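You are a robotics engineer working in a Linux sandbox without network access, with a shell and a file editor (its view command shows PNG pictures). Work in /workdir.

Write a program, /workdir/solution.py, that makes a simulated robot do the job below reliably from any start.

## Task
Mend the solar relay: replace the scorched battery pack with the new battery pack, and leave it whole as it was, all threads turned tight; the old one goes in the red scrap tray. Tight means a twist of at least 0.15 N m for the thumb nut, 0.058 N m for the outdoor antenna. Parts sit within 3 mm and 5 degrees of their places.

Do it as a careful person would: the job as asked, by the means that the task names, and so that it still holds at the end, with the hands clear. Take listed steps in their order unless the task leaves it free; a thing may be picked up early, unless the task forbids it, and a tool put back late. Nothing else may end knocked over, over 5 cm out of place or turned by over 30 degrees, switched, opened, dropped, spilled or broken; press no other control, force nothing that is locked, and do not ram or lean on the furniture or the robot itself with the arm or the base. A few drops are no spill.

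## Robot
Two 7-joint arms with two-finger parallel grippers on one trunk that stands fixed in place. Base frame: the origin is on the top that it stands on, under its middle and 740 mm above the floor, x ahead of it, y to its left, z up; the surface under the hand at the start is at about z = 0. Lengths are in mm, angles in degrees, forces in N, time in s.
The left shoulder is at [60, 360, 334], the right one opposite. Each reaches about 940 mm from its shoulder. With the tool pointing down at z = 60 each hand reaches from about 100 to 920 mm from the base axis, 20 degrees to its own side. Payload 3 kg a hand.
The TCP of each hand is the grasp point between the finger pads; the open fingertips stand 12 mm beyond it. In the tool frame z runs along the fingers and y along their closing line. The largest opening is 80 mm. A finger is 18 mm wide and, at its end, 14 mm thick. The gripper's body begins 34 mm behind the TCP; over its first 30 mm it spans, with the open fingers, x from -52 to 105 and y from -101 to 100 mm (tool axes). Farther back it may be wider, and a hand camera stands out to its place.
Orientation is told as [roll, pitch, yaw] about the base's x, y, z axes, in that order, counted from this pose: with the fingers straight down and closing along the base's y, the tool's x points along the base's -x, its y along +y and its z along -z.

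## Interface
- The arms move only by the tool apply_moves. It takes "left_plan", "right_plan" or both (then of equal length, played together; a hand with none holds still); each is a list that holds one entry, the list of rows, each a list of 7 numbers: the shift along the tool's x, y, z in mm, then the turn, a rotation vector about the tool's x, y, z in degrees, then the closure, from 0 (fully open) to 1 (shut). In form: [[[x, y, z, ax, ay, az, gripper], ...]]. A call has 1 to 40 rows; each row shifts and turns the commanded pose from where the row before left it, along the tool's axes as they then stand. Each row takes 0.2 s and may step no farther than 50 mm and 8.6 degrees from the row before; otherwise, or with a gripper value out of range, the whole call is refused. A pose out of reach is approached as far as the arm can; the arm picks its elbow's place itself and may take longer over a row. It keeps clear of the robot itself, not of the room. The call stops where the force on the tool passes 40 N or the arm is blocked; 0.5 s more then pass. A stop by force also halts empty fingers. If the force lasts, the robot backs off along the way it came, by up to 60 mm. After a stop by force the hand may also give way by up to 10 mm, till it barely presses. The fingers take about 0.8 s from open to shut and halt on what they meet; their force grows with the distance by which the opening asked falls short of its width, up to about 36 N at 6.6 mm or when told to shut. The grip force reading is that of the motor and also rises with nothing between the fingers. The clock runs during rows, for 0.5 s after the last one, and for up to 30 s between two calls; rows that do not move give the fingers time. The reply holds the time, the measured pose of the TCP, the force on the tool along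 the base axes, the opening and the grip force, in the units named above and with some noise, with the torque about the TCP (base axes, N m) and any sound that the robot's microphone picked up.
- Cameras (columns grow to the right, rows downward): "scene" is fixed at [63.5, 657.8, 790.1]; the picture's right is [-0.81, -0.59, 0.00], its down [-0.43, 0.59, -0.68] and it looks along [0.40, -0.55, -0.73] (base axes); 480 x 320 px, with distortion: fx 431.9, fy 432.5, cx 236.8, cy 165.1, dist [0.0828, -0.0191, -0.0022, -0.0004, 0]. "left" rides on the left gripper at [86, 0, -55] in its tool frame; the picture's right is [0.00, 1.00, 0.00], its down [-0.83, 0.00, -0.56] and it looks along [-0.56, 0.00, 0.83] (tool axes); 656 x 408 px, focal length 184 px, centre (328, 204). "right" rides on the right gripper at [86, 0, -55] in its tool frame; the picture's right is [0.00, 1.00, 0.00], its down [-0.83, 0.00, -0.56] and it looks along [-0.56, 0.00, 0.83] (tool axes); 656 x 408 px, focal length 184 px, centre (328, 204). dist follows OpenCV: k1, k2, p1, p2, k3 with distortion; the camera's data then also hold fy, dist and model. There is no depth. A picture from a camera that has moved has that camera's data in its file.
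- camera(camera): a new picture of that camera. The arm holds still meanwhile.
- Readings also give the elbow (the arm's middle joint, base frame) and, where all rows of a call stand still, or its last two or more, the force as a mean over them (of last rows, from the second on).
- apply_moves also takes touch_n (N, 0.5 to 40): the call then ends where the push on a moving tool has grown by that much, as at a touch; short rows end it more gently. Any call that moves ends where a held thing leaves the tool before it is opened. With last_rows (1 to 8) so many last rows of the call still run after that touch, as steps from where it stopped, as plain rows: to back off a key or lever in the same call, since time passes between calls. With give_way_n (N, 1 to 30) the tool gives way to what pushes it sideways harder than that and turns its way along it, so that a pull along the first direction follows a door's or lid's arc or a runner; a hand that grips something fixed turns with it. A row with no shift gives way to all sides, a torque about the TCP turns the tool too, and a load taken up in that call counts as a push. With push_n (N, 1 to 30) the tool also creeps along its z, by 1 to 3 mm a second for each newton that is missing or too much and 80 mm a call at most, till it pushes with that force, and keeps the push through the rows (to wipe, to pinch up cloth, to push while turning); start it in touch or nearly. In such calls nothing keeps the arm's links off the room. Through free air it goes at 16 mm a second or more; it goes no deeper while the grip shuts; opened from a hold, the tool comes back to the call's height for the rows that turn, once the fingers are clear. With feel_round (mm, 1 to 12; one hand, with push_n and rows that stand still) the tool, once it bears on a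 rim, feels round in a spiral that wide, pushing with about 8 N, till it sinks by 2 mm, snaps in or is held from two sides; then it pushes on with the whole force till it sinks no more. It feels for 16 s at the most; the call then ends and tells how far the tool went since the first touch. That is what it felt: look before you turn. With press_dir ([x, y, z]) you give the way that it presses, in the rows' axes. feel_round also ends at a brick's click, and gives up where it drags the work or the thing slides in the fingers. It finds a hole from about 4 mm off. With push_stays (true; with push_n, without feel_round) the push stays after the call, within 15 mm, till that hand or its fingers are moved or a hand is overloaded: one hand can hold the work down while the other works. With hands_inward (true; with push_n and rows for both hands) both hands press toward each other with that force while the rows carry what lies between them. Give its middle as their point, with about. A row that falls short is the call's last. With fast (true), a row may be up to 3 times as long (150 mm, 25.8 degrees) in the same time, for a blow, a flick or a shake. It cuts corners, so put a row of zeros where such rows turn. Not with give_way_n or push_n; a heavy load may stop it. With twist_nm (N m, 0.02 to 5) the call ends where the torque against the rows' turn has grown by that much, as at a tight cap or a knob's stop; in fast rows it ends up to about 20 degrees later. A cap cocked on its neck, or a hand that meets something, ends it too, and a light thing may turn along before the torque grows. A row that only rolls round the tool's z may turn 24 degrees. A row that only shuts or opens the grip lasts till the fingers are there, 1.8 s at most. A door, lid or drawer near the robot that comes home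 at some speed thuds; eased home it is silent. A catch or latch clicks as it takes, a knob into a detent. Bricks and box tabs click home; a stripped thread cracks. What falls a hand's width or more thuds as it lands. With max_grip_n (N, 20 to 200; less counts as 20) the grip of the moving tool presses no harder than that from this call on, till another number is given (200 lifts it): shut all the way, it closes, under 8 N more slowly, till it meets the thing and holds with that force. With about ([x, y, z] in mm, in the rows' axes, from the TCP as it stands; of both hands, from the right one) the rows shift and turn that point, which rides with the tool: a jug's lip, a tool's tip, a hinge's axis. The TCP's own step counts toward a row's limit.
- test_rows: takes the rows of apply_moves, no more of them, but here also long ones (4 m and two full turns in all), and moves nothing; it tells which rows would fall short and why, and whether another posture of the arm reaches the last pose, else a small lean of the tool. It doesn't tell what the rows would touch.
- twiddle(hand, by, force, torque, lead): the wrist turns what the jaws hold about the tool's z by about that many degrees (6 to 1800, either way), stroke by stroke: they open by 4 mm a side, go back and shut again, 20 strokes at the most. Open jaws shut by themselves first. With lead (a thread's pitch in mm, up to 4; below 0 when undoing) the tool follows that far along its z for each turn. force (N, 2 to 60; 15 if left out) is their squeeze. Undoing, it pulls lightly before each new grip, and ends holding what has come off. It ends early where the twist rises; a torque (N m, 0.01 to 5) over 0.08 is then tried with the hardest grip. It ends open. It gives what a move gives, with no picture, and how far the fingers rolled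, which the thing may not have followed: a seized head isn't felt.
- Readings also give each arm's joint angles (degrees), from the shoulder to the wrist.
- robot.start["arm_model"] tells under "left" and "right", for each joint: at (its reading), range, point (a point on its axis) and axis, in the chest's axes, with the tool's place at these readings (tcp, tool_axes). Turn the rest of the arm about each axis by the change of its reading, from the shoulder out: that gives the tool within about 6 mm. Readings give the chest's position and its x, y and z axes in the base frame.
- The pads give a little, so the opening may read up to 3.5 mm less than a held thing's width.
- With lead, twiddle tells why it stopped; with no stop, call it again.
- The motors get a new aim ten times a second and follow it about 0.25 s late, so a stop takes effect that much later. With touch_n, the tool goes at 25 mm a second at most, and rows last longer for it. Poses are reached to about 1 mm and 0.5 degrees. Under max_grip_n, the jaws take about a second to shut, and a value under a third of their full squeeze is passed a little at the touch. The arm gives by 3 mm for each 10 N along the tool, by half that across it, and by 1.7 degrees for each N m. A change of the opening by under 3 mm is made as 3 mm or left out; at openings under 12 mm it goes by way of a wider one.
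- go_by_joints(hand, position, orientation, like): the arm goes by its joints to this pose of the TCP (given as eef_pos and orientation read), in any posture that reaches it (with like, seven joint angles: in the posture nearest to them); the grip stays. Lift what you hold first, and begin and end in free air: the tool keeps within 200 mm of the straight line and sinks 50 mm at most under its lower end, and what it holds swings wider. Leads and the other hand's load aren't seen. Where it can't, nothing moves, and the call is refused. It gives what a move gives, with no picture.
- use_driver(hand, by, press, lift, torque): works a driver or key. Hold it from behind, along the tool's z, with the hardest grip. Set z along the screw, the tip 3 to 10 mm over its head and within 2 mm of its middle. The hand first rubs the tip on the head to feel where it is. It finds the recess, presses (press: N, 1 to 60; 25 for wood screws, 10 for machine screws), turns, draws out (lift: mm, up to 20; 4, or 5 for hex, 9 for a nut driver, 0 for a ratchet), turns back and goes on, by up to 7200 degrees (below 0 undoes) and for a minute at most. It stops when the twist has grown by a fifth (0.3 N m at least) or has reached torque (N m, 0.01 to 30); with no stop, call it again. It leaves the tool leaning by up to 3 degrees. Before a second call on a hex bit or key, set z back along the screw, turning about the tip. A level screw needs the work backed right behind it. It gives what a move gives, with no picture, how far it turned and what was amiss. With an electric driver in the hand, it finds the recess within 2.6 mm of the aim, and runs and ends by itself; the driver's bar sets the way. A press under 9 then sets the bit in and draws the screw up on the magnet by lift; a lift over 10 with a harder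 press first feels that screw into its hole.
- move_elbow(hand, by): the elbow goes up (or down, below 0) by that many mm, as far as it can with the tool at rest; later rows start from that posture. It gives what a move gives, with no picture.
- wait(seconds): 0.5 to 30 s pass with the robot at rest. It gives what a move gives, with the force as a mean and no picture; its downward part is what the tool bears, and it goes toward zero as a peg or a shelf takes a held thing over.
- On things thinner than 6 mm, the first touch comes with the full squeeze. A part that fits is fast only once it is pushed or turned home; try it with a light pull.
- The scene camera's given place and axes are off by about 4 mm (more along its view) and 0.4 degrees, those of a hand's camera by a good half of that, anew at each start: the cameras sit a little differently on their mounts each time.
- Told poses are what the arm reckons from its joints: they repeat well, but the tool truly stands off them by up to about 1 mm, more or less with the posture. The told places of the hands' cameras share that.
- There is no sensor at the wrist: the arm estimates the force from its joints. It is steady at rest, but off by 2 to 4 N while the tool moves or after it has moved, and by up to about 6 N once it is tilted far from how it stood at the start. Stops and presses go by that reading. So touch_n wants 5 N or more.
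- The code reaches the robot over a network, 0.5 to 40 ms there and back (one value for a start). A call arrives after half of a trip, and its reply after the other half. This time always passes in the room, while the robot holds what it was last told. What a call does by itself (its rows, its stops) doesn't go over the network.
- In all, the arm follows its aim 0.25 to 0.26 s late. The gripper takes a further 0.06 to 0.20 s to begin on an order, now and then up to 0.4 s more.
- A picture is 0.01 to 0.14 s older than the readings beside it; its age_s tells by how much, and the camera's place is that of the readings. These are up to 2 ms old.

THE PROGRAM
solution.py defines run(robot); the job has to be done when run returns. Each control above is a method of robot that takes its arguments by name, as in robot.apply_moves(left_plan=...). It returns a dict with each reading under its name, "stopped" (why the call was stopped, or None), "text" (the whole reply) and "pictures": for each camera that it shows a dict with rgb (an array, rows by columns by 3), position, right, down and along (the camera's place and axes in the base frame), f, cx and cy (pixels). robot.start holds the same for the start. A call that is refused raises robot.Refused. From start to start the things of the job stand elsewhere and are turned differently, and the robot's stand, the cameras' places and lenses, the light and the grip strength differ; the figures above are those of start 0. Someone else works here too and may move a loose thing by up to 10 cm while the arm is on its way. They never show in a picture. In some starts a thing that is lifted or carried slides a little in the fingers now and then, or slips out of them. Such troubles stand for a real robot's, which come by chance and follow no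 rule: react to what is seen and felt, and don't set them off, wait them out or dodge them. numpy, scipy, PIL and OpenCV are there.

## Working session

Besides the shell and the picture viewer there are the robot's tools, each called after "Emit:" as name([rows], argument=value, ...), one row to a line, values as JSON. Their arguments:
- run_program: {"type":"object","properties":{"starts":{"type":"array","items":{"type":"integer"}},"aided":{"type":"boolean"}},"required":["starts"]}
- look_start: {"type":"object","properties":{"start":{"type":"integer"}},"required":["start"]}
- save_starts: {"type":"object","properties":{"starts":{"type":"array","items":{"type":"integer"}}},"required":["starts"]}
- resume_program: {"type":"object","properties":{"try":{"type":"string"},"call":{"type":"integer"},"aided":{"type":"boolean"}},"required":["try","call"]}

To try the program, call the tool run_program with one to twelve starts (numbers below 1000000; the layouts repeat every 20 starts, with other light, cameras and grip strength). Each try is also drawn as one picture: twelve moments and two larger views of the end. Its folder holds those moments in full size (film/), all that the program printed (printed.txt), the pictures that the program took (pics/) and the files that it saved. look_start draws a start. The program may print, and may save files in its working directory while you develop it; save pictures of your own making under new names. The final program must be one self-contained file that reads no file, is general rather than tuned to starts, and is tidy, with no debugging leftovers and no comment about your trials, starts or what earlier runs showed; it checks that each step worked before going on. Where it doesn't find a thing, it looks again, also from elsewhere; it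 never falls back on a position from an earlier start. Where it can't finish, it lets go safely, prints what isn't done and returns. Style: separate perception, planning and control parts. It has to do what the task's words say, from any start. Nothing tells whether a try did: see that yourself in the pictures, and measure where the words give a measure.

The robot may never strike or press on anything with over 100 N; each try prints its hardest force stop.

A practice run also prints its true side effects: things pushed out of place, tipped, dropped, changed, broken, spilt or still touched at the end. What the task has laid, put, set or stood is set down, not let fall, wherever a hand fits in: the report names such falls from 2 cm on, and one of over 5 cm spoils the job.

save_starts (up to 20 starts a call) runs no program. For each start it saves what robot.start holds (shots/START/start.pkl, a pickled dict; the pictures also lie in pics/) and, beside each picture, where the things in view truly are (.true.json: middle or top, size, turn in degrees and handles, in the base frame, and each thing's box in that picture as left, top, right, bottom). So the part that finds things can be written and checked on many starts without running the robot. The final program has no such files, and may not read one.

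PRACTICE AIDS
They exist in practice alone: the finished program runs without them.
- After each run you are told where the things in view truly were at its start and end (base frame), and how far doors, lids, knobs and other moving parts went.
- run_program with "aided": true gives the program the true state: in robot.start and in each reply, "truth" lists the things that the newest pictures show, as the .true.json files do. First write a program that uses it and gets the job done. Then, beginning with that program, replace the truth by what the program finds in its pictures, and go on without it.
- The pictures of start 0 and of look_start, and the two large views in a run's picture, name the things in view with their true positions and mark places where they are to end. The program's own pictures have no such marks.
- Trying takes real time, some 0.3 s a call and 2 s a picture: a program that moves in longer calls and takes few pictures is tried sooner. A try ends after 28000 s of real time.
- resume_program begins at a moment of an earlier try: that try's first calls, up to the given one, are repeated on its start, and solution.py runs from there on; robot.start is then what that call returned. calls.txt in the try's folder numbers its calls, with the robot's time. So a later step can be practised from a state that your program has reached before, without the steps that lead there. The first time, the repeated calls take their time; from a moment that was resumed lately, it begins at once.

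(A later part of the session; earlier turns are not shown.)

View /workdir/pics/m.png

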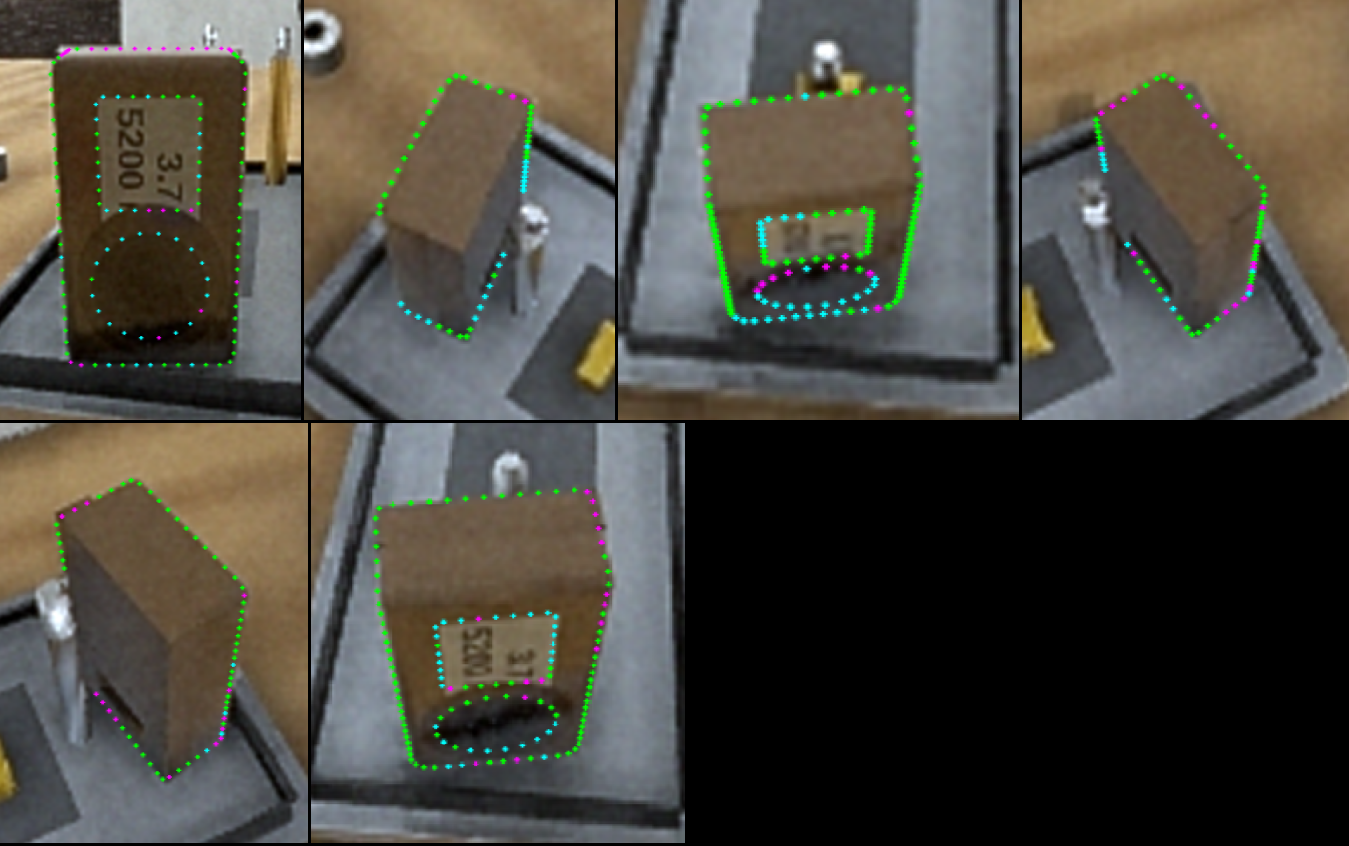

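```bash
cd /workdir; wc -l src/*.py; cat src/17_parts.py; cat src/20_vision.py
```

```text
    37 src/00_head.py
   159 src/10_geometry.py
    40 src/15_models.py
   103 src/17_parts.py
   263 src/20_vision.py
   146 src/22_search.py
    79 src/24_table.py
   244 src/26_scene.py
   459 src/30_planning.py
   186 src/40_control.py
   509 src/50_job.py
  2225 total
DOWN = np.diag([-1.0, 1.0, -1.0])
LYING, OVER = (0, 90, 0), (0, 180, 0)
ACROSS, ALONG, ENDWISE = (0, 0, 0), (0, 0, 90), (90, 0, 0)
BACKS = (2, 5.5, 8.5, 10.5)


class Grip:
    """The tool's pose in a part's frame, with the jaws' opening on the way there and their reading on the part.

    proper: the part can be fitted with it. cost: how much less it is liked than the usual grip.
    """

    def __init__(self, pose, opening, width, proper=False, cost=0.0):
        self.pose, self.opening, self.width, self.proper, self.cost = pose, opening, width, proper, cost


class Part(Thing):
    """A part of the relay.

    slot: its place in the relay. height, opening, width, yaws: of its usual grip from above.
    ways: the turns, other than upright, in which it can lie; those that are soonest set right come first.
    holds: how else it can be pinched, as the direction of the closing line, the width and points between the pads.
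    tip: the greatest tilt at which it may be let go on the table and still settles upright.
    turns, torque: of its thread, if it has one, and the twist at which that is tight (N m).
    where: "relay" (fitted), "studs" (loose in its slot), "table" (upright), "astray", "tray", "hand" or None.
    """

    def __init__(self, name, model, slot, height, opening, width, yaws=ALL_ROUND, ways=(), holds=(),
                 tip=0, turns=0, torque=0.0):
        super().__init__(name, model, Pose())
        self.slot, self.where = Pose.flat(*slot), "relay"
        self.height, self.opening, self.width, self.yaws = height, opening, width, yaws
        self.ways, self.holds = [turn(way) for way in ((0, 0, 0), *ways)], holds
        self.tip, self.turns, self.torque = tip, turns, torque

    def way_of(self, pose):
        """Index of the way of lying that a pose is nearest to."""
        return int(np.argmax([way[2] @ pose.R[2] for way in self.ways]))

    def upright_grips(self, proper=True):
        shifts = (0, 20, -20) if self.model in (OLD_PACK, NEW_PACK) else (0,)
        return [Grip(Pose.flat(shift, 0, self.height, yaw) @ Pose(DOWN), opening, self.width, proper and not shift,
                     5 * abs(shift) + 8 * (self.opening - opening))
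                for yaw in (self.yaws if self.model.period else [0]) for shift in shifts
                for opening in (self.opening, self.width + 6)]

    def leaning_grips(self):
        """Grips from all sides of each hold, with the middle of the pads (best) or with their corners."""
        grips = []
        for closing, width, points in self.holds:
            sides, leans = (0, 180), range(0, 360, 6)
            if not self.model.period:
                sides, leans = (sides, (90, 270)) if closing == ENDWISE else ((0,), leans)
            for side, lean in itertools.product(sides, leans):
                R = turn(closing) @ turn([0, 0, side]) @ DOWN @ turn([0, lean, 0])
                for (rank, point), aside, back in itertools.product(enumerate(points), (0, 3.5, -3.5, 7, -7), BACKS):
                    pose = Pose(R, point + R @ (aside, 0, -back))
                    cost = 200 + 6 * back + 8 * abs(aside) + 50 * bool(rank)
                    grips += [Grip(pose, min(80, width + 11), width, cost=cost),
                              Grip(pose, width + 5, width, cost=cost + 50)]
        return grips


def flipped(sleeve):
    """The same pose of a sleeve, whose ends are alike, counted from its other end."""
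    return sleeve @ Pose(turn(OVER), (0, 0, SLEEVE.height))


def on_axis(*heights):
    return [(0, 0, z) for z in heights]


def relay_parts():
    """The parts in the order in which they come off, and the new pack last."""
    antenna = dict(height=71, opening=22, width=9.6, ways=[(0, 92, 0)], turns=3, torque=0.058,
                   holds=[(ACROSS, 9.7, on_axis(66, 86, 46)), (ACROSS, 14, on_axis(12, 3, 21))])
    nut = dict(height=14.5, opening=32, width=24.4, ways=[LYING, (0, 40, 0), OVER], tip=18, turns=6, torque=0.15,
               holds=[(ACROSS, 24.4, on_axis(10.4, 14, 6.5)), (ACROSS, 14, on_axis(1.5)),
                      (ENDWISE, 15.6, [(0, 0, 8), (5, 0, 8), (-5, 0, 8)])])
    cover = dict(height=71, opening=32, width=13.9, yaws=(90, 270), tip=6, holds=[(ALONG, 13.9, on_axis(70))])
    board = dict(height=15.3, opening=42, width=22.9, yaws=(0, 180), ways=[OVER], tip=18,
                 holds=[(ACROSS, 22.9, on_axis(8)), (ALONG, 30, on_axis(8)),
                        (ACROSS, 43.5, [(x, 0, 1) for x in (0, 48, -48)])])
    sleeve = dict(height=14.5, opening=28, width=15.1, yaws=(-15, 0, 15, 165, 180, 195), ways=[LYING], tip=24,
                  holds=[(ACROSS, 15.1, on_axis(8, 12.5)), (ENDWISE, 13.6, [(0, 0, 7), (5.5, 0, 7), (-5.5, 0, 7)])])
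    clamp = dict(height=17.3, opening=28, width=13.0, yaws=(0, 180), ways=[(105, 0, 0), (-105, 0, 0), OVER], tip=42,
                 holds=[(ACROSS, 13, on_axis(10)), (ALONG, 38.8, on_axis(12)),
                        (ACROSS, 19.6, [(x, 0, 2) for x in (0, 46, -46)])])
    pack = dict(height=23.4, opening=54, width=37.4, yaws=(0, 180), tip=24,
                ways=[(90, 0, 0), (-90, 0, 0), LYING, (0, -90, 0), OVER],
                holds=[(ACROSS, 37.4, [*on_axis(10, 15, 4), (24, 0, 10), (-24, 0, 10)]),
                       (ALONG, 67.6, on_axis(10, 15, 4)), (ENDWISE, 19.6, [(0, y, 10) for y in (0, 12, -12)])])
    return [Part("antenna", ANTENNA, (*POST, 67), **antenna),
            *[Part("thumb nut", NUT, (*stud, 67), **nut) for stud in STUDS],
            Part("cover", COVER, (0, 0, 10), **cover),
            Part("board", BOARD, (0, 0, 48), **board),
            *[Part("sleeve", SLEEVE, (*stud, 34), **sleeve) for stud in STUDS],
            Part("clamp", CLAMP, (0, 0, 30), **clamp),
            Part("old pack", OLD_PACK, (0, 0, 10), **pack),
            Part("new pack", NEW_PACK, (0, 0, 10), **pack)]


# =============================================================================
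# Perception
# =============================================================================

WOOD_RGB = np.array([0.61, 0.50, 0.35], np.float32)


def band(value, low, high, soft):
    """1 between low and high, fading to 0 over `soft` on either side."""
    return np.clip(np.minimum(value - low, high - value) / soft + 1, 0, 1)


def balance(rgb):
    """Remove colour cast and exposure, with the table's wood as the reference."""
    image = rgb.astype(np.float32) / 255
    hue, sat, val = cv2.split(cv2.cvtColor(image, cv2.COLOR_RGB2HSV))
    wood = (hue > 24) & (hue < 48) & (sat > 0.33) & (sat < 0.68) & (val > 0.25)
    if wood.mean() < 0.02:
        return image
    return image * (WOOD_RGB / np.median(image[wood], axis=0))


def classify(image):
    """How well each pixel fits each colour class, from 0 to 1."""
    hue, sat, val = cv2.split(cv2.cvtColor(image, cv2.COLOR_RGB2HSV))
    warm = wrap(hue)
    chroma = sat * val
    fit = np.zeros((HAND + 1, *hue.shape), np.float32)
    fit[WOOD] = band(warm, 29, 42, 5) * band(sat, 0.33, 0.55, 0.1) * band(val, 0.33, 9, 0.12)
    fit[GREY] = fit[WHITE] = band(sat, -1, 0.17, 0.12) * band(val, 0.3, 9, 0.12)
    fit[DARK] = band(val, -1, 0.22, 0.12) * band(chroma, -1, 0.06, 0.05)
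    shade = val / cv2.dilate(val, np.ones((9, 9))).clip(0.1)
    fit[HOLE] = np.maximum(band(val, -1, 0.22, 0.1), band(shade, -1, 0.5, 0.2))
    fit[BLUE] = band(hue, 210, 240, 14) * band(sat, 0.42, 9, 0.22) * band(chroma, 0.1, 9, 0.075)
    fit[NAVY] = band(hue, 205, 260, 25) * band(chroma, 0.05, 0.22, 0.04) * band(val, -1, 0.45, 0.15)
    fit[RED] = band(warm, -15, 6, 7) * band(sat, 0.42, 9, 0.17)
    fit[ORANGE] = band(warm, 14, 25, 5) * band(sat, 0.62, 9, 0.1)
    fit[BROWN] = band(warm, 14, 32, 5) * band(chroma, 0.04, 0.16, 0.04) * band(val, -1, 0.5, 0.1)
    fit[SOOT] = band(chroma, -1, 0.05, 0.04) * band(val, -1, 0.5, 0.1)
    fit[YELLOW] = band(warm, 36, 55, 8) * band(sat, 0.5, 9, 0.25)
    return fit


class View:
    """One picture of a hand camera, with the hand that blocks part of it."""

    def __init__(self, picture, mount, tcp, opening):
        self.image = balance(picture["rgb"])
        self.fit = classify(self.image)
        axes = Rotation.from_matrix(np.column_stack([picture["right"], picture["down"], picture["along"]]))
        self.hand = Thing("hand", hand_model(opening), Pose(axes.as_matrix() @ CAMERA_IN_TOOL.R.T, tcp))
        self.told = self.hand.pose @ CAMERA_IN_TOOL
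        self.focal = picture["f"]
        self.middle = np.array([picture["cx"], picture["cy"]]) - 0.5
        self.size = np.array(self.image.shape[1::-1])
        self.mount = mount

    @property
    def camera(self):
        return self.told @ self.mount.error

    def project(self, points):
        local = self.camera.inverse() @ points
        depth = np.maximum(local[..., 2:], 1.0)
        return local[..., :2] / depth * self.focal + self.middle

    def rays(self, pixels):
        return unit(np.c_[(pixels - self.middle) / self.focal, np.ones(len(pixels))] @ self.camera.R.T)

    def contains(self, pixels, margin=0):
        return ((pixels >= margin) & (pixels <= self.size - 1 - margin)).all(-1)

    def fit_at(self, colours, pixels):
        index = np.clip(np.rint(pixels), 0, self.size - 1).astype(int)
        return self.fit[colours, index[..., 1], index[..., 0]]

    def cast(self, pixels, things):
        """What should show at these pixels: distance, colour class and index of the thing."""
        origin, rays = self.camera.t, self.rays(pixels)
        distance, colour, owner = np.full(len(rays), np.inf), np.full(len(rays), WOOD), np.full(len(rays), -1)
        for index, thing in enumerate([*things, self.hand]):
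            start, local = thing.pose.inverse() @ origin, rays @ thing.pose.R
            for solid in thing.model.solids:
                to_centre = solid.centre - start
                near = np.flatnonzero(to_centre @ to_centre - (local @ to_centre) ** 2 < solid.radius ** 2)
                if not len(near):
                    continue
                reach, face = solid.hit(start, local[near])
                first = reach < distance[near]
                seen = near[first]
                distance[seen], owner[seen] = reach[first], index
                colour[seen] = solid.colour_at(start + local[seen] * reach[first, None], face[first] == 1)
        return distance, colour, owner


class Mount:
    """How a camera truly sits, relative to the place that is told for it."""

    def __init__(self):
        self.error, self.known = Pose(), False

    def vector(self):
        return np.r_[self.error.t, Rotation.from_matrix(self.error.R).as_rotvec(degrees=True)]


def outline(view, things, others):
    """Points where `things` should show a change of colour, with their direction in the picture."""
    parts = []
    for thing in things:
        model = thing.model
        towards = thing.pose.inverse() @ view.camera.t - model.points
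        rim = (towards * model.left).sum(1) * (towards * model.right).sum(1) < 0
        parts.append(np.c_[thing.pose @ model.points[rim], model.tangents[rim] @ thing.pose.R.T])
    points, tangents = np.hsplit(np.vstack(parts), 2)
    pixels = view.project(points)
    along = unit(view.project(points + 0.1 * tangents) - pixels)
    normals = np.c_[along[:, 1], -along[:, 0]]
    keep = view.contains(pixels, 4)
    points, pixels, normals = points[keep], pixels[keep], normals[keep]
    sides = np.vstack([pixels - 0.6 * normals, pixels + 0.6 * normals])
    distance, colour, _ = [a.reshape(2, -1) for a in view.cast(sides, [*things, *others])]
    own = np.linalg.norm(points - view.camera.t, axis=1)
    keep = (distance.min(0) > own * 0.975 - 1) & (colour[0] != colour[1]) & (colour.max(0) != HAND)
    return points[keep], pixels[keep], normals[keep], colour[:, keep]


def trace(view, pixels, normals, colours, reach):
    """Find each expected change of colour along its normal: offset in pixels and confidence."""
    steps = np.arange(-reach - 2.5, reach + 2.75, 0.5)
    line = (pixels[:, None] + steps[:, None] * normals[:, None]).astype(np.float32)
    aside = 0.8 * np.c_[-normals[:, 1], normals[:, 0]].astype(np.float32)[:, None]
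    profile = sum(cv2.remap(view.image, line + k * aside, None, cv2.INTER_LINEAR, borderMode=cv2.BORDER_REPLICATE)
                  for k in (-1, 0, 1)) / 3
    change = profile[:, 6:-4] - profile[:, 4:-6]
    grey = change.mean(2, keepdims=True)
    strength = np.sqrt((grey ** 2).sum(2) + 3 * ((change - grey) ** 2).sum(2))
    lead = view.fit_at(colours[0][:, None], line) - view.fit_at(colours[1][:, None], line)
    right_way = np.clip(lead[:, 2:-8] - lead[:, 8:-2], 0, 1)
    for alike in ((BROWN, WOOD), (WHITE, GREY)):
        right_way[np.isin(colours, alike).all(0)] = 1
    offsets = steps[5:-5]
    peak = np.zeros(strength.shape, bool)
    peak[:, 1:-1] = (strength[:, 1:-1] >= strength[:, :-2]) & (strength[:, 1:-1] > strength[:, 2:])
    merit = peak * right_way * np.minimum(strength / 0.08, 1) * strength ** 0.25
    best = np.clip((merit * np.exp(-0.5 * (offsets / reach) ** 2)).argmax(1), 1, len(offsets) - 2)
    row = np.arange(len(best))
    before, here, after = (strength[row, best + k] for k in (-1, 0, 1))
    shift = np.clip(0.5 * (before - after) / np.minimum(before - 2 * here + after, -1e-6), -0.5, 0.5)
    confidence = (peak * right_way * np.minimum(strength / 0.08, 1))[row, best]
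    return offsets[best] + 0.5 * shift, confidence


def sensitivity(view, points, normals, pivot):
    """Pixels along the normals per mm and degree of the thing (base axes) and of the mount."""
    camera = view.camera
    local = camera.inverse() @ points
    slope = np.c_[normals, -(normals * local[:, :2]).sum(1) / local[:, 2]] * (view.focal / local[:, 2:])
    world = slope @ camera.R.T
    return np.c_[world, np.radians(np.cross(points - pivot, world)), -slope, -np.radians(np.cross(local, slope))]


class Fit:
    """The outcome of fitting: the move that lays the things on the pictures, and how well.

    edges, area: the shares of the outline and of the colours that match. evidence: below 1 if little is in view.
    """

    def __init__(self, things, move, edges, area, evidence):
        self.move, self.edges, self.area = move, edges, area
        self.count = round(100 * evidence)  # DEV
        self.things = [thing.at(move @ thing.pose) for thing in things]
        self.pose = self.things[0].pose
        self.quality = edges * area * min(1.0, evidence)


RESTING = (30, 30, 0.02, 0.02, 0.02, 30)
STILL = (3, 3, 0.02, 0.02, 0.02, 6)
SEATED = (1.5, 1.5, 1, 1.5, 1.5, 5)
LIFTED = (3, 3, 3, 2, 2, 6)
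FREE = (30, 30, 10, 8, 8, 30)
IN_HAND = (4, 0.6, 4, 1, 4, 1.5)
ROUND_IN_HAND = (0.25, 0.25, 3, 0.2, 0.3, 0.02)
MOUNT_SPREAD = np.array([2.5, 2.5, 3.5, 0.2, 0.2, 0.2])


def fit_pose(things, views, others=(), spread=RESTING, axes=None, reaches=(7, 4, 2.5, 2), calibrate=False):
    """Move `things` as one body till their outlines lie on the pictures' edges.

    spread: how far the body may be from its pose along and about `axes` (base axes if None).
    calibrate: fit the camera's mount too, which takes views from several sides.
    """
    axes = np.eye(3) if axes is None else axes
    frame = np.kron(np.eye(2), axes)
    firm = np.r_[1 / np.square(spread), 1 / MOUNT_SPREAD ** 2 if calibrate else np.full(6, 1e12)]
    pivot, state, move = things[0].centre, np.zeros(12), Pose()
    mount = views[0].mount
    if calibrate:
        state[6:] = mount.vector()
    edges = evidence = 0
    for reach in reaches:
        rows, offsets, trust = [], [], []
        for view in views:
            points, pixels, normals, colours = outline(view, [t.at(move @ t.pose) for t in things], others)
            if len(points):
                offset, confidence = trace(view, pixels, normals, colours, reach)
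                rows.append(sensitivity(view, points, normals, move @ pivot))
                offsets.append(offset)
                trust.append(confidence)
        if not rows:
            return Fit(things, move, 0, 0, 0)
        evidence = sum(min(1, len(offset) / 12) for offset in offsets) / min(2, len(views))
        rows, offsets, trust = np.vstack(rows), np.concatenate(offsets), np.concatenate(trust)
        rows[:, :6] = rows[:, :6] @ frame
        noise = 0.3 * math.sqrt(max(1.0, len(offsets) / (30 * len(views))))
        step = np.zeros(12)
        for scale in np.geomspace(reach, max(0.5, reach / 5), 6):
            weight = trust / (1 + ((offsets - rows @ step) / scale) ** 2) ** 2 / noise ** 2
            step = np.linalg.solve(rows.T * weight @ rows + np.diag(firm), rows.T @ (weight * offsets) - firm * state)
        state += step
        R = turn(axes @ state[3:6])
        move = Pose(R, pivot + axes @ state[:3] - R @ pivot)
        if calibrate:
            mount.error = Pose(turn(state[9:]), state[6:9])
        edges = np.mean((np.abs(offsets - rows @ step) < 0.9) & (trust > 0.25))
    return Fit(things, move, edges, agreement([t.at(move @ t.pose) for t in things], views, others), evidence)


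def fit_mount(things, views, others):
    return fit_pose(things, views, others, reaches=(9, 7, 5, 4, 3, 2, 2), calibrate=True)


def agreement(things, views, others=()):
    """How well the pictures show the colours that `things` should have, from 0 to 1."""
    total, count = np.zeros(HAND + 1), np.zeros(HAND + 1)
    corners = np.vstack([t.pose @ t.model.corners for t in things])
    for view in views:
        frame = np.clip(view.project(corners), 0, view.size - 1)
        low, high = frame.min(0), frame.max(0)
        step = max(1.0, math.sqrt(np.prod(high - low) / 2500))
        pixels = np.mgrid[low[0]:high[0]:step, low[1]:high[1]:step].reshape(2, -1).T
        _, colour, owner = view.cast(pixels, [*things, *others])
        mine = (owner >= 0) & (owner < len(things)) & (colour < ANY)
        np.add.at(total, colour[mine], view.fit_at(colour[mine], pixels[mine]))
        np.add.at(count, colour[mine], 1)
    weight = np.sqrt(count)
    return float((total / np.maximum(count, 1)) @ weight / weight.sum()) if count.any() else 0.0


CAMERA_IN_TOOL = Pose(turn([0, -34.23, 0]) @ turn([0, 0, 90]), (85.7, 0, -54.2))


def hand_model(opening):
    """What the gripper hides from its own camera, a little oversize, in the tool frame."""
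    solids = [box(HAND, 58, 220, -90, -32, traced=False)]
    for side in (1, -1):
        def cut(z, inner, outer):
            return rect(21, outer - inner, z, 0, side * (opening / 2 + (inner + outer) / 2))
        solids += [Solid(HAND, cut(-10, -1.5, 20), cut(13.5, -1.5, 16), traced=False),
                   Solid(HAND, cut(-26, 14, 38), cut(-8, 2, 20), traced=False),
                   Solid(HAND, cut(-36, 8, 42), cut(-22, 8, 36), traced=False)]
    return Model(solids)
```

```bash
cd /workdir; cat src/26_scene.py
```

```text
FOUND = 0.3
TIPS = [(0, 0, 0), (22, 0, 0), (-22, 0, 0), (0, 22, 0), (0, -22, 0), (0, 45, 0), (0, -45, 0)]


def best(*fits):
    return max(fits, key=lambda fit: fit.quality)


def settled(part, pose, floor):
    """The pose in which a part comes to rest on a floor if it is let go a little tipped."""
    way = part.ways[part.way_of(pose)]
    yaw = Pose(pose.R @ way.T).yaw
    return Pose.flat(*(pose @ part.model.centre)[:2], floor, yaw) @ resting(part.model, way)


def is_sure(fit):
    return fit.quality > 0.5 or (fit.quality > FOUND and fit.edges > 0.7)


class Scene:
    """What is believed to be where; pictures keep it up to date."""

    def __init__(self):
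        self.wood = self.around = self.leaflet = None
        self.base, self.tray = Thing("relay", BASE, Pose()), Thing("tray", TRAY, Pose())
        self.parts = relay_parts()
        self.old_pack, self.new_pack = self.parts[-2:]
        self.new_pack.where = "table"
        self.place_relay(Pose())

    def relay(self):
        """The base with the parts on it, the one that shows most first."""
        fitted = [part for part in self.parts if part.where == "relay"]
        return sorted([self.base, *fitted], key=lambda thing: thing.model is not COVER)

    def things(self, *without):
        everything = [self.leaflet, self.tray, self.base, *[part for part in self.parts if part.where]]
        return [thing for thing in everything if thing not in without]

    @contextlib.contextmanager
    def without(self, parts):
        """The scene as it would be with these parts gone."""
        places = [part.where for part in parts]
        for part in parts:
            part.where = None
        yield
        for part, where in zip(parts, places):
            part.where = where

    def heights(self, *without):
        return height_map(self.things(*without), self.around)

    def place_relay(self, pose):
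        self.base.pose = Pose.flat(*pose.t[:2], 0, pose.yaw)
        for part in self.parts:
            if part.where == "relay":
                part.pose = self.base.pose @ part.slot

    def update(self, body, fit):
        """Take over the place and yaw that a fit gives a resting body."""
        thing, period = body[0], body[0].model.period
        if self.base in body:
            self.place_relay(fit.things[body.index(self.base)].pose)
        elif 1 < thing.pose.tilt < 179:
            thing.pose = fit.pose
        else:
            turned = wrap(fit.pose.yaw - thing.pose.yaw, period) if period else 0
            thing.pose = Pose(turn([0, 0, turned]) @ thing.pose.R, (*fit.pose.t[:2], thing.pose.t[2]))

    def survey(self, views):
        """Find everything in pictures of the whole table. False if something is missing."""
        self.wood = bare_wood(views)
        self.leaflet = find_leaflet(self.wood, views)
        if self.leaflet is None:
            return False
        self.around = surroundings(self.wood)
        relay, mount, middle = self.relay(), views[0].mount, np.array([400, 50])
        trials = []
        for fit in search(relay, views, [self.leaflet], middle, 520):
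            mount.error = Pose()
            trials.append((fit_mount(fit.things, views, [self.leaflet]), mount.error))
        fit, mount.error = max(trials, key=lambda trial: trial[0].quality, default=(None, Pose()))
        log("survey", [round(float(f.quality), 2) for f, _ in trials], mount.vector())  # DEV
        if fit is None or fit.quality < FOUND:
            return False
        self.update(relay, fit)
        self.leaflet = fit_pose([self.leaflet], views, relay).things[0]
        known = [self.leaflet, *relay]
        for thing in (self.tray, self.new_pack):
            fits = search([thing], views, known, middle, 520)
            log("survey", thing.name, [round(float(f.quality), 2) for f in fits])  # DEV
            if not fits or fits[0].quality < FOUND:
                return False
            self.update([thing], fits[0])
            known.append(thing)
        return True

    def calibrate(self, views):
        """Fit a camera's mount and the relay's pose together."""
        relay = self.relay()
        fit = fit_mount(relay, views, self.things(*relay))
        log("calibrate", fit.quality, views[0].mount.vector())  # DEV
        views[0].mount.known = fit.quality > 0.55
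        if views[0].mount.known:
            self.update(relay, fit)
        return views[0].mount.known

    def follow(self, thing, views, span=130, least=FOUND):
        """Bring a resting thing's pose up to date, searching if it has been moved. False if it isn't seen."""
        body = self.relay() if thing in self.relay() else [thing]
        others = self.things(*body)
        fit = fit_pose(body, views, others, STILL)
        if not is_sure(fit) and span and thing.pose.tilt < 1:
            log("  weak", thing.name, fit.quality)  # DEV
            yaws = thing.pose.yaw + np.arange(-90, 90, 10)
            found = best(fit, *search(body, views, others, body[0].pose.t, span, yaws=yaws))
            fit = found if found.quality > 1.3 * fit.quality else fit
        if thing not in self.relay() and thing.model.period == 360 and thing.pose.tilt < 1:
            fit = best(fit, fit_pose([thing.at(fit.pose @ Pose.flat(0, 0, 0, 180))], views, others))
        report("follow", body[0].name, fit, body[0])  # DEV
        if fit.quality < least:
            return False
        self.update(body, fit)
        return True

    def follow_thread(self, part, view):
        """Follow the relay while the hand is at a threaded part. Returns by how much it has turned about that."""
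        body, yaw = [part, *[thing for thing in self.relay() if thing is not part]], self.base.pose.yaw
        axis = Pose.flat(*part.pose.t[:2])
        moves = [axis @ Pose.flat(0, 0, 0, angle) @ axis.inverse() for angle in range(-24, 25, 8)]
        fit = best(*[fit_pose([thing.at(move @ thing.pose) for thing in body], [view], self.things(*body), STILL)
                     for move in moves])
        report("thread", part.name, fit, part)  # DEV
        if fit.quality < FOUND:
            raise Lost("the relay is not where it was")
        self.update(body, fit)
        return abs(wrap(self.base.pose.yaw - yaw))

    def is_hidden(self, thing, view):
        """Whether other things stand between the camera and the place where a loose thing should be."""
        return thing not in self.relay() and len(outline(view, [thing], self.things(thing))[0]) < 12

    def is_unmoved(self, part, view):
        """Whether a part between the open jaws, where it shows poorly in their shadow, is still as believed."""
        before = part.pose.t
        seen = self.is_hidden(part, view) or self.follow(part, [view], 0, FOUND / 2)
        return seen and np.linalg.norm(part.pose.t - before) < 2.5

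    def review(self, views, missing):
        """Update all resting things that these pictures show well, but for a missing one."""
        for thing in [self.base, self.tray, *[part for part in self.parts if part.where == "table"]]:
            if thing is not missing and sum(np.linalg.norm(view.camera.t - thing.centre) < 380
                                            and view.contains(view.project(thing.centre), 30) for view in views) > 1:
                self.follow(thing, views)

    def follow_held(self, part, view):
        """Measure how a part sits in the fingers; it is left as believed where the picture doesn't tell."""
        others, axes = self.things(part), view.hand.pose.R
        spread = IN_HAND if part.model.period else ROUND_IN_HAND
        fit = fit_pose([part], [view], others, spread, axes)
        if fit.edges < 0.65:
            log("  weak held", part.name, fit.quality, fit.edges)  # DEV
            lower = [part.at(part.pose.shifted(z=-z)) for z in (4, 8, 13)]
            slid = best(*[fit_pose([guess], [view], others, spread, axes) for guess in lower])
            fit = slid if slid.quality > 1.2 * fit.quality else fit
        report("held", part.name, fit, part)  # DEV
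        if fit.edges > 0.5 and fit.area > 0.3:
            part.pose = fit.pose

    def locate(self, part, views, middle, span):
        """Find a part however it has come to lie: in its slot, on something level or propped up. False if unseen."""
        others = self.things(part)
        surface = np.max([tops(thing) for thing in others if thing is not self.leaflet], axis=0)
        props = grown(surface, part.model.radius)

        def on_surface(places):
            return places + np.outer(cell_values(surface, places), (0, 0, 1))

        def on_props(places):
            return np.vstack([places[cell_values(props, places) > z] + (0, 0, z) for z in range(0, 80, 8)])

        def rate(fits):
            """Of poses that fit alike, those that are borne, level and upright are the likelier."""
            for fit in fits:
                tipped = min(abs(fit.pose.tilt - Pose(way).tilt) for way in part.ways) > 1.5
                fit.quality *= plausibility(fit.things[0], surface) * 0.9 ** (tipped + (fit.pose.tilt > 45))
            return sorted(fits, key=lambda fit: -fit.quality)

        ways = [resting(part.model, way) for way in part.ways]
        tries = round(4 + 90 / part.model.radius)
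        fits = rate(search([part], views, others, middle, span, ways, on_surface, tries=tries))
        guesses = [fit.things for fit in fits[:4]] + ([[part]] if part.where else [])
        fits += rate([fit_pose(guess, views, others, FREE) for guess in guesses])
        for yaw in (0, 180):
            home = self.base.pose @ part.slot @ Pose.flat(0, 0, part.turns * PITCH, yaw)
            fits.append(fit_pose([part.at(home)], views, others, SEATED))
        if best(*fits).quality < 0.5 and len(on_props(square(middle, span, 8))):
            ways = [resting(part.model, turn(tip) @ way) for way in part.ways for tip in TIPS]
            fits += rate(search([part], views, others, middle, span, ways, on_props, FREE))
        fit = best(*fits)
        log("  cands", *[f"{f.quality:.2f}@{f.things[0].centre.round().astype(int).tolist()}t{f.pose.tilt:.0f}" for f in sorted(fits, key=lambda f: -f.quality)[:4]])  # DEV
        report("locate", part.name, fit, part)  # DEV
        if fit.quality < FOUND:
            return False
        self.settle(part, fit.pose)
        return True

    def settle(self, part, pose):
        """Note a part's pose, turned as little as its symmetry allows, and tell from it where the part is."""
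        if part.model.period == 180:
            pose = min(pose, pose @ Pose.flat(0, 0, 0, 180), key=lambda p: -p.R[:, 0] @ part.pose.R[:, 0])
        elif not part.model.period and 3 < pose.tilt < 177:
            if part.model is SLEEVE and pose.tilt > 90:
                pose = flipped(pose)
            pose = pose @ Pose.flat(0, 0, 0, math.degrees(math.atan2(-pose.R[2, 1], -pose.R[2, 0])))
        in_slot = (self.base.pose @ part.slot).inverse() @ pose
        in_tray = self.tray.pose.inverse() @ pose @ part.model.centre
        turned = abs(wrap(in_slot.yaw, 180)) if part.model.period else 0
        level = settled(part, pose, 0)
        if np.linalg.norm(in_slot.t[:2]) < 3.5 and max(in_slot.tilt, turned) < 6 and pose.t[2] < STUD_TOP:
            part.where = "studs"
        elif part is self.old_pack and (np.abs(in_tray) < (62, 42, 26)).all() and abs(wrap(pose.tilt, 90)) < 12:
            part.where = "tray"
        elif abs(level.tilt - pose.tilt) < 4 and abs((level.t - pose.t)[2]) < 2.2:
            part.where, pose = "table" if level.tilt < 1 else "astray", level
        else:
            part.where = "astray"
        part.pose = pose
        log("  settled", part.where, pose.t, pose.tilt)  # DEV

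    def is_seated(self, part, views):
        fit = fit_pose([part], views, self.things(part), SEATED, reaches=(4, 3, 2, 2))
        report("seated", part.name, fit, part)  # DEV
        turned = abs(fit.move.yaw) if part.model.period else 0
        return (fit.quality > FOUND and np.linalg.norm(fit.pose.t - part.pose.t) < 2.5
                and max(turned, fit.pose.tilt) < 4)

    def relay_is_flat(self, view):
        relay = self.relay()
        fit = fit_pose(relay, [view], self.things(*relay), LIFTED)
        report("flat", relay[0].name, fit, relay[0])  # DEV
        return fit.quality > FOUND and fit.pose.tilt < 1.5 and fit.pose.t[2] - relay[0].pose.t[2] < 2
```

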